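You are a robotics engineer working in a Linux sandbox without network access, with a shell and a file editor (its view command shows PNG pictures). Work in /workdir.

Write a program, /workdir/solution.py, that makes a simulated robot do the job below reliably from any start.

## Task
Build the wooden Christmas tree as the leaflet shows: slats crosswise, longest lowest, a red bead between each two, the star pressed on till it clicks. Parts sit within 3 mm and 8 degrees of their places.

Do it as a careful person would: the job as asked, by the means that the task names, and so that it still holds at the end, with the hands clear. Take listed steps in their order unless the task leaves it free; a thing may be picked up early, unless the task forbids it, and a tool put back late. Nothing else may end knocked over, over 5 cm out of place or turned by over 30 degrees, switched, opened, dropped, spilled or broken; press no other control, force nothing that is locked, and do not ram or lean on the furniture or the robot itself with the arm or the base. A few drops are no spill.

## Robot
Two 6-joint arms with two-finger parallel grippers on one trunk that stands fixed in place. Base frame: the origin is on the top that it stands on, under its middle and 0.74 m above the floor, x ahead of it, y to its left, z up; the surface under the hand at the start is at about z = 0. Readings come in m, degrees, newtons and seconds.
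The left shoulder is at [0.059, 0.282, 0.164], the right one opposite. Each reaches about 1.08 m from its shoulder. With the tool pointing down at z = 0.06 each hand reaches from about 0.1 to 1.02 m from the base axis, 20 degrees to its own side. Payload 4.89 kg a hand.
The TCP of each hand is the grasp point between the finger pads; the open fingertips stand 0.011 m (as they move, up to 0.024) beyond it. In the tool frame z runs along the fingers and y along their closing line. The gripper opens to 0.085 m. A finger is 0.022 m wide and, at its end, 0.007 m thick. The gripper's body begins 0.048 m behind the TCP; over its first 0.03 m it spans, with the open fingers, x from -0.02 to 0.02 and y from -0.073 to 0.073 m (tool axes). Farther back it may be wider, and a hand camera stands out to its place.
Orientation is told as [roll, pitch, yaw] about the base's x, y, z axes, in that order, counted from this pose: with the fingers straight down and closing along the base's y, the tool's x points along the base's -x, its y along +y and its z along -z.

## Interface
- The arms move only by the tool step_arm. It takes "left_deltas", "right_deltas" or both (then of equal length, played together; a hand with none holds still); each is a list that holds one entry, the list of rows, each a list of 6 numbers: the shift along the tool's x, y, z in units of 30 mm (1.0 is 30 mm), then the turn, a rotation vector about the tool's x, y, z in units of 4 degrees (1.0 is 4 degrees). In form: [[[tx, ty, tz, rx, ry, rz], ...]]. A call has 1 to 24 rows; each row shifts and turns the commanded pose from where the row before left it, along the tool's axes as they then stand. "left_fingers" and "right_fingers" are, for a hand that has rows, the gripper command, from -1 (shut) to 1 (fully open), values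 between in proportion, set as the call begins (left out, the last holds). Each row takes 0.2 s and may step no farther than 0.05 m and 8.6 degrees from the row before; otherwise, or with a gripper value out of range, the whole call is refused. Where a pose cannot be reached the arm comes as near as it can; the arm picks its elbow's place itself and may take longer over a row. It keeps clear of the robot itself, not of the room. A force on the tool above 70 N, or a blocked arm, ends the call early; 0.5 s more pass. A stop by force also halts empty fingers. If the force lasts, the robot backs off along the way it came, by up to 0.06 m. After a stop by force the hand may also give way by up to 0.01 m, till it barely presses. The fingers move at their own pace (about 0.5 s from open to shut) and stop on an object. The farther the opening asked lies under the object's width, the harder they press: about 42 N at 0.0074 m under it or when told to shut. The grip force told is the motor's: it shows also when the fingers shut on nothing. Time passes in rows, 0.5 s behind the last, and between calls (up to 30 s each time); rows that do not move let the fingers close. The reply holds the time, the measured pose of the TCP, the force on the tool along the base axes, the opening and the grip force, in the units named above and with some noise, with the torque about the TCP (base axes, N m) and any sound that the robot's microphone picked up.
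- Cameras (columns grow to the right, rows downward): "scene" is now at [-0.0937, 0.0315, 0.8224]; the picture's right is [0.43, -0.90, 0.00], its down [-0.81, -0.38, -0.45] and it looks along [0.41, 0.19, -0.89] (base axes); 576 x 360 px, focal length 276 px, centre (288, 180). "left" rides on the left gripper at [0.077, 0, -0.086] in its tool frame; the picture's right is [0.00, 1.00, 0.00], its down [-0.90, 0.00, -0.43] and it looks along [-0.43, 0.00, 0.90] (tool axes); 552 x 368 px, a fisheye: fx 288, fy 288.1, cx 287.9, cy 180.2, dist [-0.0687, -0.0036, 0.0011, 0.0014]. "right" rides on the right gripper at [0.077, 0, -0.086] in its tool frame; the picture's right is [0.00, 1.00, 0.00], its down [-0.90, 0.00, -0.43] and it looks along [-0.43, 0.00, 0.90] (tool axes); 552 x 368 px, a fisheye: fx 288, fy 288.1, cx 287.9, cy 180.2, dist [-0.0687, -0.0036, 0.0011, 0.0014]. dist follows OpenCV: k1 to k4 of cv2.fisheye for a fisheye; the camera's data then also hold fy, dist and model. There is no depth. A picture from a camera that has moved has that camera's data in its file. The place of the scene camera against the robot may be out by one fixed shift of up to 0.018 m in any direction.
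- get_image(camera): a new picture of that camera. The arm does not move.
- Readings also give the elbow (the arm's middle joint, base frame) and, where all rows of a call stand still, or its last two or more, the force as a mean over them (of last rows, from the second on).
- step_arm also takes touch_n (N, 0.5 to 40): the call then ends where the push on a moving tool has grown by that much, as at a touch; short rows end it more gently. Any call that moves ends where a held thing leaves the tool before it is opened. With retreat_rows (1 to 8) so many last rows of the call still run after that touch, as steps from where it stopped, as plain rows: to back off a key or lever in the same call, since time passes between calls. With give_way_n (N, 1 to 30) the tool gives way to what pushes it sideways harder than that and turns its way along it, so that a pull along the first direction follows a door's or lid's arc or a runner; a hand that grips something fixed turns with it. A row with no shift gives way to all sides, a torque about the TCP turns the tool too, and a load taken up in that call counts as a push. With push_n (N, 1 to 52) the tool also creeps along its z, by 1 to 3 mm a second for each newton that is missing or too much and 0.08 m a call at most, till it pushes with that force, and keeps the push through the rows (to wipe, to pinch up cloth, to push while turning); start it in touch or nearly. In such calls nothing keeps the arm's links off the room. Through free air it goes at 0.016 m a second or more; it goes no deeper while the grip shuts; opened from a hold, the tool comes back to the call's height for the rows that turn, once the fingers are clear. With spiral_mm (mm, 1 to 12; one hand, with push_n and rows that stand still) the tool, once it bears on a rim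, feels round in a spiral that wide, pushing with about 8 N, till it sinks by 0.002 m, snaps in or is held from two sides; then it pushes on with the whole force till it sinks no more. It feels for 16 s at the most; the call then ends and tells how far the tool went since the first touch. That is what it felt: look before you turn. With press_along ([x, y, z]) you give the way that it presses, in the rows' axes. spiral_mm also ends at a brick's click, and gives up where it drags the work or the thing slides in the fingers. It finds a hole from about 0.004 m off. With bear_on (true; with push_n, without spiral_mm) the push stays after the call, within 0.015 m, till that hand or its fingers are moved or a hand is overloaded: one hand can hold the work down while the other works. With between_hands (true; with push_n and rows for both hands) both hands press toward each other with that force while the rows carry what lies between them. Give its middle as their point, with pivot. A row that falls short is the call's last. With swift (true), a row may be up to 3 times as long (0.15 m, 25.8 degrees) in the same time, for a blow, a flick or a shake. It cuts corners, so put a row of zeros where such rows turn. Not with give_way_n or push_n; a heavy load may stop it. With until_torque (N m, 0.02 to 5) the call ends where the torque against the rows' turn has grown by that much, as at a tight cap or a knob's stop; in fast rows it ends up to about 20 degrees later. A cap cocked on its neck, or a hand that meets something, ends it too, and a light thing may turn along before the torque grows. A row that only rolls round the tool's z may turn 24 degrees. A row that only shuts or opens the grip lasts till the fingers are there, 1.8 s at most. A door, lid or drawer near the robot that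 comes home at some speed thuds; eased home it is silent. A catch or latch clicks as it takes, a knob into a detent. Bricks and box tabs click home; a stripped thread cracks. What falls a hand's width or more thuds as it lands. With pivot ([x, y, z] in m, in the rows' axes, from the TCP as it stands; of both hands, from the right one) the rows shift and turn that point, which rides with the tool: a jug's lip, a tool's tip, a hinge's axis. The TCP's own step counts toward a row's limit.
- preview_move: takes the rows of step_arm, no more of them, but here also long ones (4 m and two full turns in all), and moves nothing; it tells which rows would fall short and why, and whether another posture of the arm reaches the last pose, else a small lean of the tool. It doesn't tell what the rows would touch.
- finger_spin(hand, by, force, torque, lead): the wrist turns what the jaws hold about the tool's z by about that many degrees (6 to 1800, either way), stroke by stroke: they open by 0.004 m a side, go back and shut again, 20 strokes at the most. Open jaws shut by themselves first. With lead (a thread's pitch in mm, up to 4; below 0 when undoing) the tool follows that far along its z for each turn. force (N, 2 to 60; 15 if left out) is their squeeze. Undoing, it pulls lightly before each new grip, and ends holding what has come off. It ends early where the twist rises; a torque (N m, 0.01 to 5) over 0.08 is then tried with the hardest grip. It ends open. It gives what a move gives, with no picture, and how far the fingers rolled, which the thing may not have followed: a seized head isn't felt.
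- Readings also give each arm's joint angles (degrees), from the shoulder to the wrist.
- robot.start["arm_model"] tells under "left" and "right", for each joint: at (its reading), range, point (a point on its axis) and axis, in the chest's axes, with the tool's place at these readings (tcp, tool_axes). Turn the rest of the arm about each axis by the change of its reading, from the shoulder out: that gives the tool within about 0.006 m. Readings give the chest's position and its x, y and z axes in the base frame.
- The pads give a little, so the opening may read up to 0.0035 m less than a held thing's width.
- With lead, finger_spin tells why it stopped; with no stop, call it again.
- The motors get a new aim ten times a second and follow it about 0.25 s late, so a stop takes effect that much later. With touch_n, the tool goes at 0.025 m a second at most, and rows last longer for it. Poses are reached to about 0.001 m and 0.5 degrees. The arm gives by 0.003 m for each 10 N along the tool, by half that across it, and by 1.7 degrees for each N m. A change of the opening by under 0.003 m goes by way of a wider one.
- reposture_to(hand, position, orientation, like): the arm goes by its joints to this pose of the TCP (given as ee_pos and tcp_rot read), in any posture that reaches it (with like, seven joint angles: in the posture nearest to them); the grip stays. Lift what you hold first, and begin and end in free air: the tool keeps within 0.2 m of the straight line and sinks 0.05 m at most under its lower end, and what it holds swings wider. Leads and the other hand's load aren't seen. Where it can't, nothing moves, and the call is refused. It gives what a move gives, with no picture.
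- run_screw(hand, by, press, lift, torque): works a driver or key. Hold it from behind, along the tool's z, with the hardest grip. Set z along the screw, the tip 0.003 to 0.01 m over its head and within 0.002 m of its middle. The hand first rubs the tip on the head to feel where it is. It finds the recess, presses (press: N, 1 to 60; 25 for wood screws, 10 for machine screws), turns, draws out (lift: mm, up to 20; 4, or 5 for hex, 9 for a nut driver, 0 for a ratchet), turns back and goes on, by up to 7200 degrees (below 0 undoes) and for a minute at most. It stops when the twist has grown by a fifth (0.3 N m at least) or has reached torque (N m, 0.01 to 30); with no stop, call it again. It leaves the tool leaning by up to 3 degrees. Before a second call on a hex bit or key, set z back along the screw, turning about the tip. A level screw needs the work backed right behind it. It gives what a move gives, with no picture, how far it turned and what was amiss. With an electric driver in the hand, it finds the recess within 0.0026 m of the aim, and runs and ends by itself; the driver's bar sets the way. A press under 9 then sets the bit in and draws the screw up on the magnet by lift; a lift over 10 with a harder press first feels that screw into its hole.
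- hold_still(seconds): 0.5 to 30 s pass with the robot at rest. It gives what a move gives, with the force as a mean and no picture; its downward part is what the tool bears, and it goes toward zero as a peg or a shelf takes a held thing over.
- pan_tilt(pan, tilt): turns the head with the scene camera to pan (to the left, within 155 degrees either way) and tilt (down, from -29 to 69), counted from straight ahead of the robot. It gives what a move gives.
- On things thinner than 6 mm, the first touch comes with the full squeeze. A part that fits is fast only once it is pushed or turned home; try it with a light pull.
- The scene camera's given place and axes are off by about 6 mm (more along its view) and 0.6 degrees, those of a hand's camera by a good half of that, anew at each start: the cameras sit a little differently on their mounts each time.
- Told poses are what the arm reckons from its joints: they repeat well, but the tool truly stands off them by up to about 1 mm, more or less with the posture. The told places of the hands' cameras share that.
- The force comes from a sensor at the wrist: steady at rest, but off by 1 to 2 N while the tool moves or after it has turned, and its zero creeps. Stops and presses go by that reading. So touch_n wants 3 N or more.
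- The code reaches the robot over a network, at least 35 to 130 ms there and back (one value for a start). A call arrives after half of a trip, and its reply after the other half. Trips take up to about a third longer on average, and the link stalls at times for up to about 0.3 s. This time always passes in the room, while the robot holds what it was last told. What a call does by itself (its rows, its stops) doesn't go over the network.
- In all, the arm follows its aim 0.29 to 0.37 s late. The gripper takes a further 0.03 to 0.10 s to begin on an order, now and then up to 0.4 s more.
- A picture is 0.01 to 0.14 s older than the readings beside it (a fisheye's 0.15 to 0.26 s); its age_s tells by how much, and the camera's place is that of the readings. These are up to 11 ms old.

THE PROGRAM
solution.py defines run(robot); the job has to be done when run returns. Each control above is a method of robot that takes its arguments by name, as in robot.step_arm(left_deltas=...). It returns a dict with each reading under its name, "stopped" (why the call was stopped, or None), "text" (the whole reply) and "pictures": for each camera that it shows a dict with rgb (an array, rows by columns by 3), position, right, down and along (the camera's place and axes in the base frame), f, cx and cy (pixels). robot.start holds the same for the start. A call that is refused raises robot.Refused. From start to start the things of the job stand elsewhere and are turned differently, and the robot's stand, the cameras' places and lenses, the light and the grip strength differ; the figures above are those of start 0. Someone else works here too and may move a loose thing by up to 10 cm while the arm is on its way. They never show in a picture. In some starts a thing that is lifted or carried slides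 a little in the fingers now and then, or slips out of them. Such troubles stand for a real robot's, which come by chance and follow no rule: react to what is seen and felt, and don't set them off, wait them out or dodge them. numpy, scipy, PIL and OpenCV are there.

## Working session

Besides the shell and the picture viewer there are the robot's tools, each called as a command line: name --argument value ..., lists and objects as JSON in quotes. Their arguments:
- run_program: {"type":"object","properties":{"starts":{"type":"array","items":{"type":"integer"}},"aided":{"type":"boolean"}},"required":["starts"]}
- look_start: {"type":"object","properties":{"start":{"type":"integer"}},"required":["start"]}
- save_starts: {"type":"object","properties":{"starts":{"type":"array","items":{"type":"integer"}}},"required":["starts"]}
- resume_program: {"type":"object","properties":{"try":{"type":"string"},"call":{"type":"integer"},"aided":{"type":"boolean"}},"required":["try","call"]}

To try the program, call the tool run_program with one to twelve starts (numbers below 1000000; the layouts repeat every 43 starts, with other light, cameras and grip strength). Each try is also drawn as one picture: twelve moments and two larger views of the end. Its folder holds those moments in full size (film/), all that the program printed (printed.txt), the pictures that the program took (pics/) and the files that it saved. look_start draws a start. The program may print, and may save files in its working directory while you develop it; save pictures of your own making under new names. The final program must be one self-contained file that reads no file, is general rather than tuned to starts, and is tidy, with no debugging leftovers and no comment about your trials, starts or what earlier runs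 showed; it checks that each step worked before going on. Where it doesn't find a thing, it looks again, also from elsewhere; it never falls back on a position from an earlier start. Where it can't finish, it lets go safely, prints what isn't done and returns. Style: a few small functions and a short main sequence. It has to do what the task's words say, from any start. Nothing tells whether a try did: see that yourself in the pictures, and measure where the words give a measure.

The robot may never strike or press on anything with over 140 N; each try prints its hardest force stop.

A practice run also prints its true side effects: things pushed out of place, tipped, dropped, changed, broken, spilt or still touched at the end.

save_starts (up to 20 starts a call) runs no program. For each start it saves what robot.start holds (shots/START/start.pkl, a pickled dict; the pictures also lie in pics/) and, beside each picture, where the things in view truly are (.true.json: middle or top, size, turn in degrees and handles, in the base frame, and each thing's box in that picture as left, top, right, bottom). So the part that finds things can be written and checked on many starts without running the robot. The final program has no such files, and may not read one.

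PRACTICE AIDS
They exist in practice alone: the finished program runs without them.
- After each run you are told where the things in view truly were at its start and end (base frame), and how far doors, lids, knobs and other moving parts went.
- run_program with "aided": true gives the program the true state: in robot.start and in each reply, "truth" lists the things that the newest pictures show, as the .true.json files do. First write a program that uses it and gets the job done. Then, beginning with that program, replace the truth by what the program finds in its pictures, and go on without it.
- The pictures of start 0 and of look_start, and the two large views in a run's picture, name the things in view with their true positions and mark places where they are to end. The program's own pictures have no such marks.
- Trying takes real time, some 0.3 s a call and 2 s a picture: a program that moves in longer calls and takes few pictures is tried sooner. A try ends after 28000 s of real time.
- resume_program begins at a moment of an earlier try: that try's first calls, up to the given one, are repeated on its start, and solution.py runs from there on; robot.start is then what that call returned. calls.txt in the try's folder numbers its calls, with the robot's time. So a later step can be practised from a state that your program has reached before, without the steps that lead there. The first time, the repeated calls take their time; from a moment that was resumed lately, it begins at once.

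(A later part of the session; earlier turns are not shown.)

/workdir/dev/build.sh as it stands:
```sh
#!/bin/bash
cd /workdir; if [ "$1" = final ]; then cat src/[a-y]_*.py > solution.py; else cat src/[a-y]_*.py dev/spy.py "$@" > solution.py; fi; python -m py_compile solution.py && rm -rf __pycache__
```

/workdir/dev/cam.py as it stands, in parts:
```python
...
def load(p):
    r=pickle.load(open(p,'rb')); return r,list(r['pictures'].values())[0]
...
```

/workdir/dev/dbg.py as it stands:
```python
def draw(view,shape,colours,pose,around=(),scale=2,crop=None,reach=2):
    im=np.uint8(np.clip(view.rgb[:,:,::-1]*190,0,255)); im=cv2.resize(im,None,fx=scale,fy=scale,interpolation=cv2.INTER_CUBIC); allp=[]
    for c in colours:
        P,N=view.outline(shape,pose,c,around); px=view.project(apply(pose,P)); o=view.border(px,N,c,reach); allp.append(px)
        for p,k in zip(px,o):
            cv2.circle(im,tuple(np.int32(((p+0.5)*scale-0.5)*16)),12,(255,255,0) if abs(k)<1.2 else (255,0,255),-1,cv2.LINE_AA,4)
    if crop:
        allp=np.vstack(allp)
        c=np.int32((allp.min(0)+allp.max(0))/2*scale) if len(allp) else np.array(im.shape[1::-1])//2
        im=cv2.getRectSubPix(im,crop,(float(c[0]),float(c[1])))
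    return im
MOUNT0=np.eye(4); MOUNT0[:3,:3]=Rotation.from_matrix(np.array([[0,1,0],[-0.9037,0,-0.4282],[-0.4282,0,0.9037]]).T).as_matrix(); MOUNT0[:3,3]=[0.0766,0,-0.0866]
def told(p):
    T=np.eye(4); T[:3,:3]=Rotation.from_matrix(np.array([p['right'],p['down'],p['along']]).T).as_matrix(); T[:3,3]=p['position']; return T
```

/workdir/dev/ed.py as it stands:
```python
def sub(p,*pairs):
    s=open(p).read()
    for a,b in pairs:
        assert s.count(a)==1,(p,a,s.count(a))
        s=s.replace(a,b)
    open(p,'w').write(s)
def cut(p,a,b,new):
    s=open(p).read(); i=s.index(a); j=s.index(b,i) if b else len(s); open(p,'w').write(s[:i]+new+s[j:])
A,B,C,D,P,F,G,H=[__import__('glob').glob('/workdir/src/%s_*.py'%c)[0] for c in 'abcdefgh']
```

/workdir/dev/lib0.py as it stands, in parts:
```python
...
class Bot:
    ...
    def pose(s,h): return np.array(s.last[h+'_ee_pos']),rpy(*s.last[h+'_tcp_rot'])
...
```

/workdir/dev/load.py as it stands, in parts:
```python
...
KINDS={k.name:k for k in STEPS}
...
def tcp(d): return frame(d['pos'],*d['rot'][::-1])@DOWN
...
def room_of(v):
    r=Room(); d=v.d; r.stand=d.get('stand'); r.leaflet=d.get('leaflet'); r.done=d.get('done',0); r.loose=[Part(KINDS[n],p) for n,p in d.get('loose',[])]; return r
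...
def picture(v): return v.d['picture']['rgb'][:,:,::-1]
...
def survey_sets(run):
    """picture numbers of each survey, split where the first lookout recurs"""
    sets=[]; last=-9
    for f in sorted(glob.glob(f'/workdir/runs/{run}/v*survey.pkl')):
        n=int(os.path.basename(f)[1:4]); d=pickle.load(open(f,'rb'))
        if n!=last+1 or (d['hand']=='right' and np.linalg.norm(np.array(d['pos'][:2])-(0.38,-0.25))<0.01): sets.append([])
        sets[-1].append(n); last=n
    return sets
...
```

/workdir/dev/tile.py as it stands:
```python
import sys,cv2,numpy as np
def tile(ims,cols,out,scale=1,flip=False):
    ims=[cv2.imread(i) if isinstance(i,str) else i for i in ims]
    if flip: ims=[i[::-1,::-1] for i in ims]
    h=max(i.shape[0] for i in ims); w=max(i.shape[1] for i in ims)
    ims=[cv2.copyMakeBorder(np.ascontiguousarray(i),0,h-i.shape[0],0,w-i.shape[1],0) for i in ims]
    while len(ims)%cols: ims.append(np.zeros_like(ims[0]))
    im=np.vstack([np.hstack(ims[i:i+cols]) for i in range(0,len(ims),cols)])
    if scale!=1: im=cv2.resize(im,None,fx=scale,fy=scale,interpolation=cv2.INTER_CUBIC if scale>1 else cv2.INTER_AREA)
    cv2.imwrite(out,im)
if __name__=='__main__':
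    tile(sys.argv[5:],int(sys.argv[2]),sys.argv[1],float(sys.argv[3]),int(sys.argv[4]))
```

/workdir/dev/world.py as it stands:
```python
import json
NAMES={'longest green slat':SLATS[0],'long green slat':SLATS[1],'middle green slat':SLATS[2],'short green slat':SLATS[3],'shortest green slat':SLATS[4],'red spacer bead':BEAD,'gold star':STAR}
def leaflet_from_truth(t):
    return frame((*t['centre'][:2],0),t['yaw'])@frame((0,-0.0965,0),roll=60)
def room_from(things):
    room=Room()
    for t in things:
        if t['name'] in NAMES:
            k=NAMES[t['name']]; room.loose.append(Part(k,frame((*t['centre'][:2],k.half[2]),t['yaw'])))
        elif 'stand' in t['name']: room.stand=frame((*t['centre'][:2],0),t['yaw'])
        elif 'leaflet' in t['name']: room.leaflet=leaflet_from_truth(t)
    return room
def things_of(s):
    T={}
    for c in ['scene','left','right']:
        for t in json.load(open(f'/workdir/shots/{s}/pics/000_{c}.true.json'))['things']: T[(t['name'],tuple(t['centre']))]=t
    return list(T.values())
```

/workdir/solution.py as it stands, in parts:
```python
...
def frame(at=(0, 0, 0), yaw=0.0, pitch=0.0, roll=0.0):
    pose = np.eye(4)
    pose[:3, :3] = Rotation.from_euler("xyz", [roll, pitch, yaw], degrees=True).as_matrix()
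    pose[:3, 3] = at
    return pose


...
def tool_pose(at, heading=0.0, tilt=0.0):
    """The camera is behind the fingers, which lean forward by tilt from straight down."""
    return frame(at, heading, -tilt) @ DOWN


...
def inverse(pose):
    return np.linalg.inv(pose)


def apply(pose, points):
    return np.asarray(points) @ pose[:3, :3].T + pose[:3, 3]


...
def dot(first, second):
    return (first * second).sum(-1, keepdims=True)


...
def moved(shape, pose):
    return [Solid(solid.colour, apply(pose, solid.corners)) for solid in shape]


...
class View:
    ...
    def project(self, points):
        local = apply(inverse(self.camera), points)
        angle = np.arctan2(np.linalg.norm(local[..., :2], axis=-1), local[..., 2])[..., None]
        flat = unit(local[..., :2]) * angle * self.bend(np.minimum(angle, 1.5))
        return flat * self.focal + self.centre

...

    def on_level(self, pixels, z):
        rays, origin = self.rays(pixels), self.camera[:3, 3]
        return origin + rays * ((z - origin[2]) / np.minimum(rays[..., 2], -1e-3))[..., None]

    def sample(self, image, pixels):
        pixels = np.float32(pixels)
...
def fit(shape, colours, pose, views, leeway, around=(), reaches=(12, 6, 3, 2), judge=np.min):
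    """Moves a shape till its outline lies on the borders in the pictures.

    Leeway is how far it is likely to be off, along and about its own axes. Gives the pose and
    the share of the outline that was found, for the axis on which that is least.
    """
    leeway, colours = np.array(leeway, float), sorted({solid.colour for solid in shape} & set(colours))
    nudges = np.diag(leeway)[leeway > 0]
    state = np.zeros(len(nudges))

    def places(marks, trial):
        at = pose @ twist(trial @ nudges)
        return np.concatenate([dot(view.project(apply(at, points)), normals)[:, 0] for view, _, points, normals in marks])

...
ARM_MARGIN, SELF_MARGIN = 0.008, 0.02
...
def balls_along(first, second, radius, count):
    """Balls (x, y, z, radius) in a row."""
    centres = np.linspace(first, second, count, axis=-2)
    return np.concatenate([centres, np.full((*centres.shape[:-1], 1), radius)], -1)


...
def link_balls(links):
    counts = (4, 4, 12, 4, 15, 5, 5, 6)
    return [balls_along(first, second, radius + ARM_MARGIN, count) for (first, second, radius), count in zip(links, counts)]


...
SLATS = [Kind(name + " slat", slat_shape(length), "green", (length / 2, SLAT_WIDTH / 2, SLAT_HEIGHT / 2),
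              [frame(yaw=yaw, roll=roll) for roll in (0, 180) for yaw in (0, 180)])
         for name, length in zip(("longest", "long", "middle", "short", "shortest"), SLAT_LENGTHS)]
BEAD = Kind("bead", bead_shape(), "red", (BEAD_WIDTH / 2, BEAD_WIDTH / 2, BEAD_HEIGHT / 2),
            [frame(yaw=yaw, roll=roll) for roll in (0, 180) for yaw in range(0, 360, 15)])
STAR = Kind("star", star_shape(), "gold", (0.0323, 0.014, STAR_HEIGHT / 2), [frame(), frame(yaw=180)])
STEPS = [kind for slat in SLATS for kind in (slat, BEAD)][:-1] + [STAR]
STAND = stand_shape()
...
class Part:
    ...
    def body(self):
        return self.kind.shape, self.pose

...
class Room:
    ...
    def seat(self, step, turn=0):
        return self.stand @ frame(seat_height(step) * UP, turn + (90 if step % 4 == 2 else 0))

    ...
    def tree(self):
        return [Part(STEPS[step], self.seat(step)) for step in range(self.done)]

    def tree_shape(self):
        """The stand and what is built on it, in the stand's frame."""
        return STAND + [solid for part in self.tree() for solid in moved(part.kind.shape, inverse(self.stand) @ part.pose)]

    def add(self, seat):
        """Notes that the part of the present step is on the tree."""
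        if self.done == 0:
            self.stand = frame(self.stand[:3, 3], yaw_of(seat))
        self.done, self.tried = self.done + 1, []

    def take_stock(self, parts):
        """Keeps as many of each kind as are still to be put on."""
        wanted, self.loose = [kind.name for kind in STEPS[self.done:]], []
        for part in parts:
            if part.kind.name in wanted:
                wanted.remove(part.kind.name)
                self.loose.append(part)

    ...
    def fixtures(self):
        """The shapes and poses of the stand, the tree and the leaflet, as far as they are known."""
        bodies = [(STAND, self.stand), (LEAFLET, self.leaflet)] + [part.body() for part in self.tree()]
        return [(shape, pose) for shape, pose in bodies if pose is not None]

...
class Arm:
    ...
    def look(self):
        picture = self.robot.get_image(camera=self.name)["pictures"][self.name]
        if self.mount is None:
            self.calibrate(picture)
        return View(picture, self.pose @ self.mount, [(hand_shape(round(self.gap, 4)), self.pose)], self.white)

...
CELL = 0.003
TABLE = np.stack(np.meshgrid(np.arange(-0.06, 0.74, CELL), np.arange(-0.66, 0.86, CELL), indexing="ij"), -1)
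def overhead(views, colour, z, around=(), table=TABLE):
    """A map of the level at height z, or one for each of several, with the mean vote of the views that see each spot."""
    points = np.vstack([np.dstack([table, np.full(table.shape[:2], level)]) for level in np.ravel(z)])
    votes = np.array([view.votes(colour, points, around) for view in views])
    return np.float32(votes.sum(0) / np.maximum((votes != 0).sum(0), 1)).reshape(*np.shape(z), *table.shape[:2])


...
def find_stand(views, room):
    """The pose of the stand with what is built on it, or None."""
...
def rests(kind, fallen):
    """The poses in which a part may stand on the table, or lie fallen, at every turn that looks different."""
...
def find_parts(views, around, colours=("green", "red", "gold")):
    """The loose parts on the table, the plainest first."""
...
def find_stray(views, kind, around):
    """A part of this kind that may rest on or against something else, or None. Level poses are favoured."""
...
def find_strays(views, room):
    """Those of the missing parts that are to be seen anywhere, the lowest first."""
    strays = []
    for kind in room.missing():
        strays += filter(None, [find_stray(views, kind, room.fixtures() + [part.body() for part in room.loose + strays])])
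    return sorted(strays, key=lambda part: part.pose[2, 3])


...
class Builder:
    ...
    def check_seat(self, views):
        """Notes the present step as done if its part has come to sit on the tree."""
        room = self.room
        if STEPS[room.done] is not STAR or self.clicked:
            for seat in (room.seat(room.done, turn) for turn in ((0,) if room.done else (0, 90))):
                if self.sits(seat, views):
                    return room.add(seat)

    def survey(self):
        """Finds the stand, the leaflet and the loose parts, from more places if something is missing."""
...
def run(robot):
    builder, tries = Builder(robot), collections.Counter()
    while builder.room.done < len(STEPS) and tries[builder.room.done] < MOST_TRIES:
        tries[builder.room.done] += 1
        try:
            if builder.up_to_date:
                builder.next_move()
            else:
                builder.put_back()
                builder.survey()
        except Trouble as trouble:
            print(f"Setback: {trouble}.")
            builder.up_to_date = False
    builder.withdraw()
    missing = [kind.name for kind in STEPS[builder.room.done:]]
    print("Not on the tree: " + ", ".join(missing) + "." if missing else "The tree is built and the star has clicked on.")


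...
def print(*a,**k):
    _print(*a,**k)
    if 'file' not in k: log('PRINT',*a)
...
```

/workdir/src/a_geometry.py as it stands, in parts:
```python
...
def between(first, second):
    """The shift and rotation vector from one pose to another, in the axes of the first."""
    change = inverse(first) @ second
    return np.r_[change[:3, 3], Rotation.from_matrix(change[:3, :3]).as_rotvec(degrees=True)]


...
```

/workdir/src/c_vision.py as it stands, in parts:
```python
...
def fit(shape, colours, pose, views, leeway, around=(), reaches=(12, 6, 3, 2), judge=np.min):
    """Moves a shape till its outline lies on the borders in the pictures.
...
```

```bash
cd /workdir && dev/build.sh final && awk 'length>120 {print FILENAME": "FNR": "length": "$0}' solution.py; python -m pyflakes solution.py 2>&1 | head; grep -n -B6 -A3 "FIT held.*q0.00" runs/01[89]_*/log.txt | cut -c1-200; python - <<'E'
import re
s=open('/workdir/solution.py').read()
print([ (m.start(),len(m.group())) for m in re.finditer(r'\n{4,}',s)])
for n in re.findall(r'def (\w+)',s)+re.findall(r'\b([A-Z][A-Z_]{2,})\b',s):
    if len(re.findall(r'\b'+n+r'\b',s))<2: print('unused',n)
E
```

```text
solution.py: 247: 121:         self.focal, self.centre = np.array([picture["f"], picture["fy"]]), np.array([picture["cx"], picture["cy"]]) - 0.5
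solution.py: 343: 121:         score = (here >= before) * (here > after) * (drop > 0.25) * drop * np.sqrt(here) / (1 + 2 * (steps / reach) ** 2)
solution.py: 361: 122:         return np.concatenate([dot(view.project(apply(at, points)), normals)[:, 0] for view, _, points, normals in marks])
solution.py: 475: 124:     return [balls_along(first, second, radius + ARM_MARGIN, count) for (first, second, radius), count in zip(links, counts)]
solution.py: 628: 121:         return [self.seat(step, quarter) @ turn for quarter in ((0,) if step else (0, 90)) for turn in STEPS[step].turns]
solution.py: 635: 123:         return STAND + [solid for part in self.tree() for solid in moved(part.kind.shape, inverse(self.stand) @ part.pose)]
solution.py: 1049: 121:     """A map of the level at height z, or one for each of several, with the mean vote of the views that see each spot."""
solution.py: 1185: 126:         guesses = [Part(kind, rest) for kind in (*SLATS, BEAD, STAR) if kind.colour == colour for rest in rests(kind, fallen)]
solution.py: 1219: 122:     votes = overhead(views, kind.colour, np.arange(0.5, 44) * 2 * CELL, around, TABLE[::2, ::2]).transpose(1, 2, 0).copy()
solution.py: 1221: 124:     families += [([frame(yaw=yaw, pitch=pitch, roll=roll) for yaw in range(0, 360, 10) for pitch in range(-84, 90, 12)], 12)
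solution.py: 1237: 122:         strays += filter(None, [find_stray(views, kind, room.fixtures() + [part.body() for part in room.loose + strays])])
solution.py: 1257: 124:         poses += [frame(stand[:3, 3], -side * heading) @ tool_pose((out, 0, 0.26), 0, tilt) for heading, out, tilt in sides]
solution.py: 1352: 122:         view, around = arm.look(), self.room.fixtures() + [other.body() for other in self.room.loose if other is not part]
solution.py: 1556: 122:     print("Not on the tree: " + ", ".join(missing) + "." if missing else "The tree is built and the star has clicked on.")
python3.13: No module named pyflakes
runs/019_start52/log.txt-116-  #89 262s r pick_up n=8  p[237.4 219.2 128.3] r[  0  25 120] F[ 0.2 -0.6 -1.3] g35.9  
runs/019_start52/log.txt-117-  #90 267s r travel n=24  p[317.4  47.6 319.8] r[ 0 25 42] F[-1.1 -0.5 -2.6] g35.9  
runs/019_start52/log.txt-118-  #91 273s r travel n=24  p[446.5 -97.5 319.6] r[  0  25 -68] F[-2.9 -1.6 -6. ] g35.9  
runs/019_start52/log.txt-119-  #92 278s r travel n=24  p[ 510.7 -364.1  257.2] r[   0   25 -164] F[-3.9 -2.9 -7.1] g35.9  
runs/019_start52/log.txt-120-  #93 280s r travel n=4  p[ 510.2 -363.5  132.1] r[   0   25 -165] F[-3.7 -2.6 -7.1] g35.9  
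runs/019_start52/log.txt-121-  #94 picture v026 sight_load
runs/019_start52/log.txt:122:     FIT held [ 0.5  0.2  0.7 -0.3  1.2 -0. ] q0.00 ERR [-3.5 18.8  1.7] yaw -15.2 tilt 1.1/0
runs/019_start52/log.txt-123-  #95 285s r put_down n=22 touch_n=6 p[ 555.3 -351.1   36.4] r[   0   25 -165] F[-0.1  0.2 -1.1] g35.9  
runs/019_start52/log.txt-124-  #96 288s r put_down n=14 touch_n=4 p[ 555.4 -351.    29.6] r[   0   25 -165] F[0.7 0.2 1. ] g35.9  11 (right hand): TOUCH now lies on the row's line, as far along as the
runs/019_start52/log.txt-125-  #97 290s r set_fingers n=3 fingers=0.18 p[ 555.4 -351.    29.6] r[   0   25 -165] F[0.3 0.2 0. ] g49.7  
[]
unused on_level
unused run
unused TCP
unused INTER_LINEAR
unused ZYX
unused INTER_AREA
unused BORDER_CONSTANT
```

```bash
cd /workdir && cat > /tmp/e3.py <<'E'
exec(open('/workdir/dev/ed.py').read())
sub(C,('''        self.focal, self.centre = np.array([picture["f"], picture["fy"]]), np.array([picture["cx"], picture["cy"]]) - 0.5
''','''        self.focal = np.array([picture["f"], picture["fy"]])
        self.centre = np.array([picture["cx"], picture["cy"]]) - 0.5
'''),
('''    def on_level(self, pixels, z):
        rays, origin = self.rays(pixels), self.camera[:3, 3]
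        return origin + rays * ((z - origin[2]) / np.minimum(rays[..., 2], -1e-3))[..., None]

''',''),
('''        score = (here >= before) * (here > after) * (drop > 0.25) * drop * np.sqrt(here) / (1 + 2 * (steps / reach) ** 2)
''','''        crest = (here >= before) & (here > after) & (drop > 0.25)
        score = crest * drop * np.sqrt(here) / (1 + 2 * (steps / reach) ** 2)
'''),
('''        return np.concatenate([dot(view.project(apply(at, points)), normals)[:, 0] for view, _, points, normals in marks])
''','''        return np.concatenate([dot(view.project(apply(at, points)), normals)[:, 0]
                               for view, _, points, normals in marks])
'''),
('''    Leeway is how far it is likely to be off, along and about its own axes. Gives the pose and
    the share of the outline that was found, for the axis on which that is least.
''','''    Leeway is how far it is likely to be off, along and about its own axes. Gives the pose and the share
    of the outline that was found: there is one for each free axis, and judge makes one figure of them.
'''))
sub(D,('''    counts = (4, 4, 12, 4, 15, 5, 5, 6)
    return [balls_along(first, second, radius + ARM_MARGIN, count) for (first, second, radius), count in zip(links, counts)]
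''','''    return [balls_along(first, second, radius + ARM_MARGIN, count)
            for (first, second, radius), count in zip(links, (4, 4, 12, 4, 15, 5, 5, 6))]
'''))
sub(P,('''        return [self.seat(step, quarter) @ turn for quarter in ((0,) if step else (0, 90)) for turn in STEPS[step].turns]
''','''        quarters = (0,) if step else (0, 90)
        return [self.seat(step, quarter) @ turn for quarter in quarters for turn in STEPS[step].turns]
'''),
('''        return STAND + [solid for part in self.tree() for solid in moved(part.kind.shape, inverse(self.stand) @ part.pose)]
''','''        return sum((moved(part.kind.shape, inverse(self.stand) @ part.pose) for part in self.tree()), STAND)
'''))
sub(G,('''"""A map of the level at height z, or one for each of several, with the mean vote of the views that see each spot."""''',
'''"""A map of the level at height z, or of each of several, with the mean vote of the views that see each spot."""'''),
('''        guesses = [Part(kind, rest) for kind in (*SLATS, BEAD, STAR) if kind.colour == colour for rest in rests(kind, fallen)]
''','''        kinds = [kind for kind in (*SLATS, BEAD, STAR) if kind.colour == colour]
        guesses = [Part(kind, rest) for kind in kinds for rest in rests(kind, fallen)]
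'''),
('''    votes = overhead(views, kind.colour, np.arange(0.5, 44) * 2 * CELL, around, TABLE[::2, ::2]).transpose(1, 2, 0).copy()
''','''    levels = np.arange(0.5, 44) * 2 * CELL
    votes = overhead(views, kind.colour, levels, around, TABLE[::2, ::2]).transpose(1, 2, 0).copy()
'''),
('''    families += [([frame(yaw=yaw, pitch=pitch, roll=roll) for yaw in range(0, 360, 10) for pitch in range(-84, 90, 12)], 12)
                 for roll in range(0, 360, 30)]
''','''    slants = list(itertools.product(range(0, 360, 10), range(-84, 90, 12)))
    families += [([frame(yaw=yaw, pitch=pitch, roll=roll) for yaw, pitch in slants], 12) for roll in range(0, 360, 30)]
'''),
('''        strays += filter(None, [find_stray(views, kind, room.fixtures() + [part.body() for part in room.loose + strays])])
''','''        stray = find_stray(views, kind, room.fixtures() + [part.body() for part in room.loose + strays])
        if stray is not None:
            strays.append(stray)
'''))
sub(H,('''        poses += [frame(stand[:3, 3], -side * heading) @ tool_pose((out, 0, 0.26), 0, tilt) for heading, out, tilt in sides]
''','''        poses += [frame(stand[:3, 3], -side * heading) @ tool_pose((out, 0, 0.26), 0, tilt)
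                  for heading, out, tilt in sides]
'''),
('''        view, around = arm.look(), self.room.fixtures() + [other.body() for other in self.room.loose if other is not part]
''','''        view = arm.look()
        around = self.room.fixtures() + [other.body() for other in self.room.loose if other is not part]
'''),
('''                    return room.add(seat)
''','''                    room.add(seat)
                    break
'''),
('''    missing = [kind.name for kind in STEPS[builder.room.done:]]
    print("Not on the tree: " + ", ".join(missing) + "." if missing else "The tree is built and the star has clicked on.")
''','''    missing = ", ".join(kind.name for kind in STEPS[builder.room.done:])
    print(f"Not on the tree: {missing}." if missing else "The tree is built and the star has clicked on.")
'''))
E
python /tmp/e3.py && dev/build.sh final && awk 'length>120 {print FILENAME": "FNR": "length": "$0}' solution.py; dev/build.sh; OMP_NUM_THREADS=1 python - <<'E'
exec(open('/workdir/dev/load.py').read())
vs=[view('019_start60',n) for n in survey_sets('019_start60')[-1]]
r=room_of(vs[-1]); print(r.done,len(r.tree_shape()),len(STAND)); s=find_stand(vs,r); print(s[:3,3],len(STAND))
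ps=find_parts(vs,r.fixtures()); print([(p.kind.name,p.pose[:3,3]) for p in ps]); r.take_stock(ps[:-1]); print([(p.kind.name,p.pose[:3,3]) for p in find_strays(vs,r)])
E
```

```text
6 19 7
[0.4  0.08 0.  ] 7
[('bead', array([ 0.35, -0.19,  0.01])), ('short slat', array([ 0.58, -0.15,  0.01])), ('shortest slat', array([ 0.55, -0.36,  0.01])), ('star', array([ 0.43, -0.16,  0.04]))]
[('star', array([ 0.43, -0.16,  0.04]))]
```

run_program --starts '[56,62,86,87,88,89,90,91,92,93,94,95]' --aided true

```text
start 56: the program ran to its end; ended at 633 s after 263 calls; force stops 0; side effects: none; picture: runs/020_start56/film.png
truly, at the start (base frame, m): log tree stand middle [0.278, 0.271, 0.114], turned 119.0 degrees; longest green slat middle [0.446, 0.457, 0.007], turned -88.0 degrees; red spacer bead middle [0.197, 0.116, 0.011], turned 152.0 degrees; long green slat middle [0.271, 0.503, 0.007], turned -96.0 degrees; red spacer bead middle [0.259, 0.059, 0.011], turned -91.0 degrees; middle green slat middle [0.37, 0.545, 0.007], turned 80.0 degrees; red spacer bead middle [0.353, 0.089, 0.011], turned -89.0 degrees; short green slat middle [0.566, 0.108, 0.007], turned -72.0 degrees; red spacer bead middle [0.341, 0.0, 0.011], turned -29.0 degrees; shortest green slat middle [0.455, -0.184, 0.007], turned -116.0 degrees; gold star middle [0.422, -0.039, 0.04], turned -92.0 degrees; slat tree leaflet middle [0.636, 0.454, 0.133], turned -95.0 degrees
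truly, at the end (base frame, m): log tree stand middle [0.277, 0.271, 0.114], turned 117.0 degrees; longest green slat middle [0.277, 0.271, 0.073], turned -64.0 degrees; long green slat middle [0.277, 0.271, 0.106], turned 27.0 degrees; middle green slat middle [0.277, 0.271, 0.14], turned 118.0 degrees; short green slat middle [0.277, 0.271, 0.174], turned 27.0 degrees; shortest green slat middle [0.277, 0.27, 0.208], turned -64.0 degrees; gold star middle [0.277, 0.271, 0.256], turned -64.0 degrees
The tree is built and the star has clicked on.

start 62: the program ran to its end; ended at 529 s after 224 calls; force stops 0; side effects: none; picture: runs/020_start62/film.png
truly, at the start (base frame, m): log tree stand middle [0.389, 0.077, 0.114], turned -94.0 degrees; longest green slat middle [0.45, 0.333, 0.007], turned -88.0 degrees; red spacer bead middle [0.18, 0.055, 0.011], turned -37.0 degrees; long green slat middle [0.278, 0.384, 0.007], turned -82.0 degrees; red spacer bead middle [0.248, 0.002, 0.011], turned -115.0 degrees; middle green slat middle [0.377, 0.316, 0.007], turned 85.0 degrees; red spacer bead middle [0.361, -0.056, 0.011], turned -82.0 degrees; short green slat middle [0.466, -0.158, 0.007], turned -90.0 degrees; red spacer bead middle [0.407, -0.155, 0.011], turned 64.0 degrees; shortest green slat middle [0.449, -0.313, 0.007], turned 167.0 degrees; gold star middle [0.218, -0.236, 0.04], turned -87.0 degrees; slat tree leaflet middle [0.596, 0.309, 0.133], turned -89.0 degrees
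truly, at the end (base frame, m): log tree stand middle [0.388, 0.079, 0.114], turned -93.0 degrees; longest green slat middle [0.388, 0.079, 0.073], turned -7.0 degrees; long green slat middle [0.388, 0.079, 0.106], turned 86.0 degrees; middle green slat middle [0.388, 0.078, 0.14], turned 177.0 degrees; short green slat middle [0.388, 0.079, 0.174], turned -93.0 degrees; shortest green slat middle [0.388, 0.079, 0.208], turned 177.0 degrees; gold star middle [0.388, 0.079, 0.256], turned -3.0 degrees
The tree is built and the star has clicked on.

start 86: the program ran to its end; ended at 905 s after 337 calls; force stops 0; side effects: none; picture: runs/020_start86/film.png
truly, at the start (base frame, m): log tree stand middle [0.129, 0.213, 0.114], turned 176.0 degrees; longest green slat middle [0.391, 0.533, 0.007], turned -101.0 degrees; red spacer bead middle [0.274, 0.226, 0.011], turned -11.0 degrees; long green slat middle [0.194, 0.46, 0.007], turned -62.0 degrees; red spacer bead middle [0.287, 0.141, 0.011], turned -88.0 degrees; middle green slat middle [0.313, 0.454, 0.007], turned -90.0 degrees; red spacer bead middle [0.347, 0.15, 0.011], turned -91.0 degrees; short green slat middle [0.402, 0.04, 0.007], turned -85.0 degrees; red spacer bead middle [0.296, 0.04, 0.011], turned 139.0 degrees; shortest green slat middle [0.403, -0.094, 0.007], turned -153.0 degrees; gold star middle [0.301, -0.126, 0.04], turned -78.0 degrees; slat tree leaflet middle [0.591, 0.551, 0.133], turned -92.0 degrees
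truly, at the end (base frame, m): log tree stand middle [0.13, 0.214, 0.114], turned 175.0 degrees; longest green slat middle [0.13, 0.214, 0.073], turned -3.0 degrees; long green slat middle [0.13, 0.214, 0.106], turned -99.0 degrees; middle green slat middle [0.13, 0.214, 0.14], turned 175.0 degrees; red spacer bead middle [0.13, 0.214, 0.157], turned -7.0 degrees; short green slat middle [0.13, 0.214, 0.174], turned -95.0 degrees; shortest green slat middle [0.13, 0.214, 0.208], turned -5.0 degrees; gold star middle [0.13, 0.214, 0.256], turned -6.0 degrees
Setback: something was in the way to the longest slat.
Setback: the bead slipped out of the fingers.
Setback: the short slat slipped out of the fingers.
The tree is built and the star has clicked on.

start 87: the program ran to its end; ended at 615 s after 257 calls; force stops 0; side effects: none; picture: runs/020_start87/film.png
truly, at the start (base frame, m): log tree stand middle [0.342, 0.15, 0.114], turned 67.0 degrees; longest green slat middle [0.424, 0.402, 0.007], turned -91.0 degrees; red spacer bead middle [0.225, -0.002, 0.011], turned -154.0 degrees; long green slat middle [0.288, 0.421, 0.007], turned -90.0 degrees; red spacer bead middle [0.247, -0.084, 0.011], turned 177.0 degrees; middle green slat middle [0.357, 0.379, 0.007], turned -92.0 degrees; red spacer bead middle [0.49, 0.033, 0.011], turned -102.0 degrees; short green slat middle [0.482, -0.091, 0.007], turned 33.0 degrees; red spacer bead middle [0.322, -0.077, 0.011], turned -62.0 degrees; shortest green slat middle [0.457, -0.243, 0.007], turned -106.0 degrees; gold star middle [0.367, -0.219, 0.04], turned -70.0 degrees; slat tree leaflet middle [0.598, 0.479, 0.133], turned -85.0 degrees
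truly, at the end (base frame, m): log tree stand middle [0.341, 0.149, 0.114], turned 67.0 degrees; longest green slat middle [0.34, 0.149, 0.073], turned 156.0 degrees; long green slat middle [0.341, 0.149, 0.106], turned 67.0 degrees; middle green slat middle [0.341, 0.149, 0.14], turned -22.0 degrees; short green slat middle [0.341, 0.149, 0.174], turned 67.0 degrees; shortest green slat middle [0.34, 0.149, 0.208], turned -23.0 degrees; gold star middle [0.341, 0.149, 0.256], turned -23.0 degrees
Setback: something was in the way to the long slat.
The tree is built and the star has clicked on.

start 88: the program ran to its end; ended at 584 s after 245 calls; force stops 0; side effects: none; picture: runs/020_start88/film.png
truly, at the start (base frame, m): log tree stand middle [0.216, 0.209, 0.114], turned 31.0 degrees; longest green slat middle [0.381, 0.468, 0.007], turned -91.0 degrees; red spacer bead middle [0.224, 0.053, 0.011], turned 29.0 degrees; long green slat middle [0.241, 0.488, 0.007], turned -95.0 degrees; red spacer bead middle [0.142, 0.051, 0.011], turned -104.0 degrees; middle green slat middle [0.307, 0.478, 0.007], turned -86.0 degrees; red spacer bead middle [0.377, 0.111, 0.011], turned 112.0 degrees; short green slat middle [0.416, -0.041, 0.007], turned -60.0 degrees; red spacer bead middle [0.251, -0.066, 0.011], turned -63.0 degrees; shortest green slat middle [0.431, -0.2, 0.007], turned -122.0 degrees; gold star middle [0.249, -0.187, 0.04], turned -56.0 degrees; slat tree leaflet middle [0.542, 0.483, 0.133], turned -93.0 degrees
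truly, at the end (base frame, m): log tree stand middle [0.216, 0.209, 0.114], turned 31.0 degrees; longest green slat middle [0.216, 0.209, 0.073], turned -55.0 degrees; long green slat middle [0.216, 0.21, 0.106], turned -148.0 degrees; middle green slat middle [0.216, 0.21, 0.14], turned 121.0 degrees; short green slat middle [0.216, 0.21, 0.174], turned 30.0 degrees; shortest green slat middle [0.216, 0.21, 0.208], turned -59.0 degrees; gold star middle [0.216, 0.209, 0.256], turned -60.0 degrees
The tree is built and the star has clicked on.

start 89: the program ran to its end; ended at 660 s after 269 calls; force stops 0; side effects: none; picture: runs/020_start89/film.png
truly, at the start (base frame, m): log tree stand middle [0.396, 0.156, 0.114], turned -102.0 degrees; longest green slat middle [0.467, 0.406, 0.007], turned -94.0 degrees; red spacer bead middle [0.289, -0.013, 0.011], turned -72.0 degrees; long green slat middle [0.178, 0.343, 0.007], turned 92.0 degrees; red spacer bead middle [0.414, -0.031, 0.011], turned -95.0 degrees; middle green slat middle [0.35, 0.404, 0.007], turned 72.0 degrees; red spacer bead middle [0.358, -0.009, 0.011], turned -88.0 degrees; short green slat middle [0.517, -0.031, 0.007], turned 103.0 degrees; red spacer bead middle [0.352, -0.067, 0.011], turned -100.0 degrees; shortest green slat middle [0.338, -0.261, 0.007], turned 177.0 degrees; gold star middle [0.254, -0.188, 0.04], turned -136.0 degrees; slat tree leaflet middle [0.619, 0.385, 0.133], turned -94.0 degrees
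truly, at the end (base frame, m): log tree stand middle [0.393, 0.151, 0.114], turned -102.0 degrees; longest green slat middle [0.393, 0.151, 0.073], turned 168.0 degrees; long green slat middle [0.393, 0.151, 0.106], turned -101.0 degrees; red spacer bead middle [0.393, 0.151, 0.157], turned -63.0 degrees; middle green slat middle [0.393, 0.152, 0.14], turned -13.0 degrees; red spacer bead middle [0.393, 0.151, 0.191], turned -84.0 degrees; short green slat middle [0.393, 0.151, 0.174], turned 78.0 degrees; shortest green slat middle [0.393, 0.152, 0.208], turned 168.0 degrees; gold star middle [0.393, 0.151, 0.256], turned 168.0 degrees
Setback: the long slat does not sit in the fingers as it should.
The tree is built and the star has clicked on.

start 90: the program ran to its end; ended at 703 s after 299 calls; force stops 0; side effects: none; picture: runs/020_start90/film.png
truly, at the start (base frame, m): log tree stand middle [0.365, 0.149, 0.114], turned 145.0 degrees; longest green slat middle [0.434, 0.428, 0.007], turned -97.0 degrees; red spacer bead middle [0.174, 0.108, 0.011], turned -90.0 degrees; long green slat middle [0.208, 0.281, 0.007], turned -86.0 degrees; red spacer bead middle [0.311, -0.137, 0.011], turned -121.0 degrees; middle green slat middle [0.323, 0.377, 0.007], turned -113.0 degrees; red spacer bead middle [0.303, -0.005, 0.011], turned 148.0 degrees; short green slat middle [0.452, -0.081, 0.007], turned 148.0 degrees; red spacer bead middle [0.308, -0.07, 0.011], turned -95.0 degrees; shortest green slat middle [0.439, -0.264, 0.007], turned -71.0 degrees; gold star middle [0.183, -0.096, 0.04], turned -113.0 degrees; slat tree leaflet middle [0.594, 0.276, 0.133], turned -90.0 degrees
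truly, at the end (base frame, m): log tree stand middle [0.363, 0.148, 0.114], turned 146.0 degrees; longest green slat middle [0.363, 0.148, 0.073], turned 144.0 degrees; long green slat middle [0.363, 0.148, 0.106], turned 57.0 degrees; middle green slat middle [0.363, 0.148, 0.14], turned -34.0 degrees; short green slat middle [0.363, 0.148, 0.174], turned -125.0 degrees; red spacer bead middle [0.363, 0.148, 0.157], turned -84.0 degrees; shortest green slat middle [0.363, 0.148, 0.208], turned -34.0 degrees; gold star middle [0.363, 0.148, 0.256], turned 146.0 degrees
Setback: the short slat slipped out of the fingers.
Setback: the shortest slat slipped out of the fingers.
The tree is built and the star has clicked on.

start 91: the program ran to its end; ended at 644 s after 275 calls; force stops 0; side effects: none; picture: runs/020_start91/film.png
truly, at the start (base frame, m): log tree stand middle [0.329, 0.126, 0.114], turned 7.0 degrees; longest green slat middle [0.47, 0.355, 0.007], turned -87.0 degrees; red spacer bead middle [0.186, 0.072, 0.011], turned -100.0 degrees; long green slat middle [0.213, 0.347, 0.007], turned -52.0 degrees; red spacer bead middle [0.331, -0.125, 0.011], turned -99.0 degrees; middle green slat middle [0.37, 0.399, 0.007], turned 108.0 degrees; red spacer bead middle [0.425, -0.025, 0.011], turned -102.0 degrees; short green slat middle [0.498, 0.017, 0.007], turned -108.0 degrees; red spacer bead middle [0.359, -0.035, 0.011], turned 72.0 degrees; shortest green slat middle [0.51, -0.176, 0.007], turned 22.0 degrees; gold star middle [0.219, -0.079, 0.04], turned -119.0 degrees; slat tree leaflet middle [0.625, 0.391, 0.133], turned -84.0 degrees
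truly, at the end (base frame, m): log tree stand middle [0.329, 0.127, 0.114], turned 7.0 degrees; longest green slat middle [0.329, 0.127, 0.073], turned -80.0 degrees; red spacer bead middle [0.329, 0.127, 0.089], turned -105.0 degrees; long green slat middle [0.329, 0.127, 0.106], turned -174.0 degrees; red spacer bead middle [0.329, 0.127, 0.157], turned -60.0 degrees; middle green slat middle [0.329, 0.127, 0.14], turned 97.0 degrees; red spacer bead middle [0.329, 0.127, 0.191], turned -146.0 degrees; short green slat middle [0.33, 0.127, 0.174], turned -173.0 degrees; red spacer bead middle [0.329, 0.127, 0.123], turned 75.0 degrees; shortest green slat middle [0.329, 0.127, 0.208], turned 98.0 degrees; gold star middle [0.329, 0.127, 0.256], turned -82.0 degrees
Setback: the bead slipped out of the fingers.
Setback: the bead slipped out of the fingers.
The tree is built and the star has clicked on.

start 92: the program ran to its end; ended at 524 s after 222 calls; force stops 0; side effects: none; picture: runs/020_start92/film.png
truly, at the start (base frame, m): log tree stand middle [0.429, 0.144, 0.114], turned -169.0 degrees; longest green slat middle [0.453, 0.391, 0.007], turned -105.0 degrees; red spacer bead middle [0.225, 0.046, 0.011], turned -60.0 degrees; long green slat middle [0.275, 0.364, 0.007], turned -79.0 degrees; red spacer bead middle [0.254, -0.023, 0.011], turned -121.0 degrees; middle green slat middle [0.361, 0.44, 0.007], turned -94.0 degrees; red spacer bead middle [0.286, 0.079, 0.011], turned -92.0 degrees; short green slat middle [0.447, -0.074, 0.007], turned -56.0 degrees; red spacer bead middle [0.332, -0.105, 0.011], turned -89.0 degrees; shortest green slat middle [0.401, -0.224, 0.007], turned -135.0 degrees; gold star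 middle [0.298, -0.21, 0.04], turned -71.0 degrees; slat tree leaflet middle [0.624, 0.467, 0.133], turned -89.0 degrees
truly, at the end (base frame, m): log tree stand middle [0.427, 0.142, 0.114], turned -170.0 degrees; longest green slat middle [0.427, 0.142, 0.073], turned -173.0 degrees; long green slat middle [0.427, 0.143, 0.106], turned -81.0 degrees; middle green slat middle [0.426, 0.142, 0.14], turned -170.0 degrees; short green slat middle [0.427, 0.142, 0.174], turned 101.0 degrees; shortest green slat middle [0.426, 0.142, 0.208], turned -170.0 degrees; gold star middle [0.427, 0.142, 0.256], turned 10.0 degrees
The tree is built and the star has clicked on.

start 93: the program ran to its end; ended at 741 s after 310 calls; force stops 0; side effects: none; picture: runs/020_start93/film.png
truly, at the start (base frame, m): log tree stand middle [0.26, 0.157, 0.114], turned -87.0 degrees; longest green slat middle [0.424, 0.434, 0.007], turned -92.0 degrees; red spacer bead middle [0.299, 0.012, 0.011], turned -54.0 degrees; long green slat middle [0.243, 0.394, 0.007], turned 75.0 degrees; red spacer bead middle [0.199, -0.072, 0.011], turned 57.0 degrees; middle green slat middle [0.351, 0.364, 0.007], turned -98.0 degrees; red spacer bead middle [0.375, 0.005, 0.011], turned -84.0 degrees; short green slat middle [0.575, 0.013, 0.007], turned -57.0 degrees; red spacer bead middle [0.265, -0.06, 0.011], turned -65.0 degrees; shortest green slat middle [0.454, -0.125, 0.007], turned -106.0 degrees; gold star middle [0.349, -0.157, 0.04], turned -107.0 degrees; slat tree leaflet middle [0.594, 0.417, 0.133], turned -92.0 degrees
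truly, at the end (base frame, m): log tree stand middle [0.26, 0.157, 0.114], turned -87.0 degrees; longest green slat middle [0.26, 0.157, 0.073], turned -91.0 degrees; red spacer bead middle [0.26, 0.158, 0.191], turned -50.0 degrees; long green slat middle [0.26, 0.157, 0.106], turned -179.0 degrees; middle green slat middle [0.26, 0.157, 0.14], turned 92.0 degrees; short green slat middle [0.26, 0.158, 0.174], turned 3.0 degrees; red spacer bead middle [0.26, 0.157, 0.157], turned -48.0 degrees; shortest green slat middle [0.26, 0.157, 0.208], turned -87.0 degrees; gold star middle [0.26, 0.157, 0.256], turned -88.0 degrees
Setback: the long slat did not go on the post.
Setback: the shortest slat slipped out of the fingers.
The tree is built and the star has clicked on.

start 94: the program ran to its end; ended at 549 s after 234 calls; force stops 0; side effects: none; picture: runs/020_start94/film.png
truly, at the start (base frame, m): log tree stand middle [0.338, 0.075, 0.114], turned -91.0 degrees; longest green slat middle [0.394, 0.306, 0.007], turned -89.0 degrees; red spacer bead middle [0.177, -0.028, 0.011], turned 98.0 degrees; long green slat middle [0.111, 0.251, 0.007], turned -69.0 degrees; red spacer bead middle [0.137, -0.094, 0.011], turned -80.0 degrees; middle green slat middle [0.253, 0.298, 0.007], turned 61.0 degrees; red spacer bead middle [0.285, -0.054, 0.011], turned -127.0 degrees; short green slat middle [0.507, -0.033, 0.007], turned -65.0 degrees; red spacer bead middle [0.358, -0.094, 0.011], turned -167.0 degrees; shortest green slat middle [0.477, -0.186, 0.007], turned -69.0 degrees; gold star middle [0.148, -0.167, 0.04], turned -94.0 degrees; slat tree leaflet middle [0.562, 0.266, 0.133], turned -93.0 degrees
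truly, at the end (base frame, m): log tree stand middle [0.333, 0.073, 0.114], turned -90.0 degrees; longest green slat middle [0.333, 0.073, 0.073], turned 178.0 degrees; long green slat middle [0.333, 0.073, 0.106], turned 87.0 degrees; middle green slat middle [0.333, 0.073, 0.14], turned -1.0 degrees; short green slat middle [0.333, 0.073, 0.174], turned -90.0 degrees; shortest green slat middle [0.332, 0.073, 0.208], turned 0.0 degrees; gold star middle [0.333, 0.073, 0.256], turned 179.0 degrees
The tree is built and the star has clicked on.

start 95: the program ran to its end; ended at 531 s after 226 calls; force stops 0; side effects: none; picture: runs/020_start95/film.png
truly, at the start (base frame, m): log tree stand middle [0.387, 0.12, 0.114], turned -4.0 degrees; longest green slat middle [0.451, 0.385, 0.007], turned -94.0 degrees; red spacer bead middle [0.233, 0.014, 0.011], turned -67.0 degrees; long green slat middle [0.204, 0.283, 0.007], turned -75.0 degrees; red spacer bead middle [0.228, -0.097, 0.011], turned 30.0 degrees; middle green slat middle [0.35, 0.346, 0.007], turned -82.0 degrees; red spacer bead middle [0.376, -0.003, 0.011], turned -82.0 degrees; short green slat middle [0.458, -0.077, 0.007], turned -88.0 degrees; red spacer bead middle [0.32, -0.025, 0.011], turned -21.0 degrees; shortest green slat middle [0.55, -0.196, 0.007], turned -53.0 degrees; gold star middle [0.331, -0.218, 0.04], turned -58.0 degrees; slat tree leaflet middle [0.637, 0.365, 0.133], turned -89.0 degrees
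truly, at the end (base frame, m): log tree stand middle [0.386, 0.121, 0.114], turned -5.0 degrees; longest green slat middle [0.386, 0.121, 0.073], turned 174.0 degrees; long green slat middle [0.386, 0.121, 0.106], turned -95.0 degrees; middle green slat middle [0.387, 0.121, 0.14], turned -5.0 degrees; short green slat middle [0.386, 0.121, 0.174], turned -95.0 degrees; shortest green slat middle [0.386, 0.12, 0.208], turned -5.0 degrees; gold star middle [0.386, 0.121, 0.256], turned -4.0 degrees
The tree is built and the star has clicked on.
```

```bash
cd /workdir; grep -c "leant\|no clear way\|blocked" runs/020_*/log.txt | grep -v ":0"; grep -n -B14 -A8 "does not sit" runs/020_start89/log.txt | cut -c1-200; echo; grep -n -B32 -A8 "did not go on" runs/020_start93/log.txt | cut -c1-200
```

```text
95-  #68 180s l pick_up n=1 touch_n=6 p[176.9 334.   26.1] r[  0 -40  92] F[-0.2  0.1 -0.2] g47.3  
96-  #69 182s l set_fingers n=3 fingers=-1 p[177.1 333.7  26.4] r[  0 -40  92] F[ 0.   0.5 -0.2] g36.0  
97-  #70 184s l pick_up n=8  p[180.3 263.5 111.1] r[  0 -40  92] F[-0.2  0.7 -1.2] g36.0  
98-  #71 190s l travel n=24  p[477.2 177.  320.8] r[  0 -40   2] F[-2.3 -1.  -0.4] g36.0  
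99-  #72 195s l travel n=23  p[398.5 165.9 275.8] r[   0  -40 -104] F[-3.5 -2.4 -0.8] g36.0  
100-  #73 196s l sight_post n=4  p[351.2 178.6 276.1] r[   0  -40 -104] F[-2.9 -2.6 -1.6] g36.0  
101-  #74 picture v019 sight_load
102-     FIT held [-0.7 -0.1  0.6  0.   0.2  0. ] q0.61 ERR [-0.1  0.6  0.4] yaw -0.0 tilt 0.3/0
103-  #75 198s l sight_post n=3  p[321.2 186.  276. ] r[   0  -40 -104] F[-3.2 -2.8 -1.3] g36.0  
104-  #76 picture v020 sight_load
105-     FIT held [ 0.  0. -0.  0.  0.  0.] q0.63 ERR [-0.1  0.   0.2] yaw -0.1 tilt 0.3/0
106-  #77 201s l sight_post n=9  p[447.7 153.9 276.4] r[   0  -40 -104] F[-3.8 -2.5 -1.7] g36.0  
107-  #78 picture v021 sight_load
108-     FIT held [-4.  -0.  -6.1  0.   6.  -0. ] q0.13 ERR [ 1.4  3.8 -6.4] yaw -0.2 tilt 6.0/0
109:PRINT Setback: the long slat does not sit in the fingers as it should.
110-  #79 206s l travel n=24  p[ 567.4 -168.4  147.8] r[  0 -40 -93] F[-3.7 -2.2 -1.2] g36.0  
111-  #80 208s l travel n=6  p[ 560.  -270.   114.9] r[  0 -40 -90] F[-3.8 -1.9 -1.1] g36.0  
112-  #81 picture v022 sight_load
113-     FIT held [-0.  0.  0.  0. -0.  0.] q0.92 ERR [0.  0.7 0.2] yaw 0.1 tilt 0.2/0
114-  #82 214s l put_down n=22 touch_n=6 p[ 560.8 -340.9   34. ] r[  0 -40 -90] F[-0.2  0.1  0. ] g36.0  
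115-  #83 217s l put_down n=13 touch_n=4 p[ 560.8 -341.    26.1] r[  0 -40 -90] F[ 0.  -0.3  0.1] g36.0  12 (left hand): TOUCH now lies on the row's line, as far along as the tool got 
116-  #84 218s l set_fingers n=3 fingers=0.11 p[ 560.8 -341.    26.1] r[  0 -40 -90] F[-0.1 -0.3 -0.1] g47.3  
117-  #85 221s l put_down n=8  p[ 559.7 -269.5  114.2] r[  0 -40 -91] F[-0.1 -0.7 -0.5] g47.3  

67-     FIT lying bead [0.2 0.4 0.  0.  0.  0. ] q0.91 ERR [ 0.6 -1.1 -0.5] yaw 0.0 tilt 0.0/0
68-  #49 123s l set_fingers n=3 fingers=-1 p[193.1 -63.3  26.9] r[  0 -40 -60] F[1.4 0.5 0.7] g30.8  
69-  #50 126s l pick_up n=8  p[157.5  -1.5 111.4] r[  0 -40 -60] F[ 0.5 -0.5 -0.4] g30.8  
70-  #51 130s l travel n=20  p[250.6 155.8 278.4] r[  0 -40  14] F[ 1.7  1.2 -2.8] g30.8  
71-  #52 132s l sight_post n=4  p[261.9 106.7 277.7] r[  0 -40  14] F[ 1.9  1.1 -3.4] g30.8  
72-  #53 picture v015 sight_load
73-     FIT held [ 0.3 -0.5  0.8 -0.1 -0.  -0. ] q0.84 ERR [ 1.1  0.4 -0.1] yaw 0.0 tilt 0.2/1
74-  #54 134s l sight_post n=7  p[238.  204.4 277.4] r[  0 -40  14] F[ 1.9 -0.6 -3.6] g30.8  
75-  #55 picture v016 sight_load
76-     FIT held [-0.1  0.1  0.1 -0.2 -0.1 -0. ] q0.88 ERR [1.  0.1 0.7] yaw 0.0 tilt 0.4/1
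77-     FIT sight_post [-0.6 -0.2 -0.8  0.   0.   2.9] q0.92 ERR [0.7 0.4] yaw -1.1 tilt 0.0/0
78-  #56 136s l mount n=8  p[250.  154.4 257.2] r[  0 -40  17] F[ 1.2  0.7 -2.9] g30.8  
79-  #57 141s l lower n=21 touch_n=9 p[249.5 154.1 231.8] r[  0 -39  17] F[0.3 0.8 0. ] g30.8  
80-  #58 147s l lower n=24 touch_n=10 p[249.7 154.4 114.5] r[  0 -40  17] F[ 0.  -0.6  0.5] g30.8  
81-  #59 148s l lower n=1 touch_n=10 p[249.9 154.3 109.2] r[  0 -39  17] F[-0.1 -0.6 -0.7] g30.8  
82-  #60 149s l lower n=11 touch_n=4 p[249.9 154.5 105.9] r[  0 -39  17] F[0.  0.2 0.9] g30.8  6 (left hand): TOUCH now lies on the row's line, as far along as the tool got 
83-     LOWERED True [-0.   0.3  1. ]
84-  #61 151s l set_fingers n=3 fingers=0.035 p[249.9 154.5 105.8] r[  0 -39  17] F[0.1 0.  0.2] g44.0  
85-  #62 picture v017 mount
86-     FIT sits [ 0.3  0.   0.6 -0.3 -0.1 -0. ] q0.92 ERR [ 0.8  0.8 -0.2] yaw 0.0 tilt 0.3/0
87-  #63 154s l mount n=12  p[249.1 154.7 276.5] r[  0 -39  17] F[ 0.6  1.2 -0.3] g44.0  
88-STEP 2 long slat left  open 47 polar [  58.9  196.8   91.  -163.4  -20.     0. ] grip [46.   0.  21.1]
89-  #64 160s l travel n=24 fingers=0.11 p[401.4 188.7 318. ] r[  0 -31 -36] F[ 0.  -1.7  1.3] g46.7  
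90-  #65 165s l travel n=24 fingers=0.11 p[289.1 432.  319.5] r[  0 -21 -97] F[-0.8 -3.3  5.2] g46.7  
91-  #66 168s l travel n=11 fingers=0.11 p[262.2 465.6  82.5] r[   0  -20 -105] F[-1.1 -3.8  4.8] g46.7  
92-  #67 picture v018 sight_part
93-     FIT lying long slat [-1.  1.  0.  0.  0. -0.] q0.96 ERR [-0.1 -0.  -0.5] yaw 0.5 tilt 0.0/0
94-  #68 172s l pick_up n=13 touch_n=6 p[254.3 439.   27.7] r[   0  -20 -105] F[ 0.6  0.6 -0.4] g46.7  
95-  #69 picture v019 sight_part
96-     FIT lying long slat [-0.6  0.2  0.   0.   0.  -0.1] q0.94 ERR [-0.5 -0.5 -0.5] yaw 0.4 tilt 0.0/0
97-  #70 173s l set_fingers n=3 fingers=-1 p[254.4 439.1  28. ] r[   0  -20 -105] F[0.8 1.5 0. ] g35.9  
98-  #71 175s l pick_up n=5  p[261.1 465.4  82.2] r[   0  -20 -105] F[ 0.   0.1 -1.5] g35.9  
99:PRINT Setback: the long slat did not go on the post.
100-  #72 181s l travel n=24  p[551.4 556.  320.6] r[   0  -20 -101] F[ 0.5  1.3 -1.2] g35.9  
101-  #73 186s l travel n=24  p[627.1  93.8 319.1] r[  0 -20 -94] F[ 0.3  1.3 -1.3] g35.9  
102-  #74 192s l travel n=23  p[ 561.3 -266.3  132.8] r[  0 -20 -90] F[ 0.7  0.8 -1.7] g35.9  
103-  #75 picture v020 sight_load
104-     FIT held [-0.7  0.  -3.9 -0.  -4.5  0. ] q0.93 ERR [ 0.3 -0.9  0.6] yaw -0.0 tilt 4.7/5
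105-  #76 197s l put_down n=21 touch_n=6 p[ 561.5 -301.2   34.3] r[  0 -24 -90] F[0.4 1.  0.5] g35.9  
106-  #77 199s l put_down n=13 touch_n=4 p[ 560.9 -301.5   28.2] r[  0 -25 -90] F[-1.3 -1.1 -0.7] g35.9  11 (left hand): TOUCH now lies on the row's line, as far along as the tool got 
107-  #78 201s l set_fingers n=3 fingers=0.11 p[ 560.9 -301.6   28.2] r[  0 -24 -90] F[-0.8 -0.8 -1.3] g46.7  
```

```bash
cd /workdir && cat > dev/u24.py <<'E'
exec(open('/workdir/dev/load.py').read())
def fit_held2(kind, hold, tool, view, around):
    middle = frame(hold[:3, 3]); turned = inverse(middle) @ hold
    pose, found = fit(moved(kind.shape, turned), [kind.colour], tool @ middle, [view],(0.004, 0.0004, 0.004, 0.3, 5, 0.3), around, (24, 12, 6, 3, 2))
    return inverse(tool) @ pose @ turned, found
if __name__=='__main__':
  ims=[]
  for n in (20,21):
    v=view('020_start89',n); d=v.d; t=tcp(d); k=KINDS[d['load']]; r=room_of(v)
    for around in ((),r.fixtures()):
        hold,q=fit_held2(k,d['hold'],t,v,around); print(n,q,between(d['hold'],hold)*[1e3,1e3,1e3,1,1,1])
        ims.append(draw(v,k.shape,['green'],t@hold,around,scale=1.4))
  cv2.imwrite('/tmp/held89.png',np.vstack([np.hstack(ims[:2]),np.hstack(ims[2:])]))
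E
OMP_NUM_THREADS=1 python dev/u24.py
```

```text
20 0.6300421975564378 [ 0.01  0.02 -0.03  0.05  0.02  0.01]
20 0.6300421975564378 [ 0.01  0.02 -0.03  0.05  0.02  0.01]
21 0.13249088787239718 [-4.05 -0.02 -6.14  0.04  6.04 -0.02]
21 0.13249088787239718 [-4.05 -0.02 -6.14  0.04  6.04 -0.02]
```

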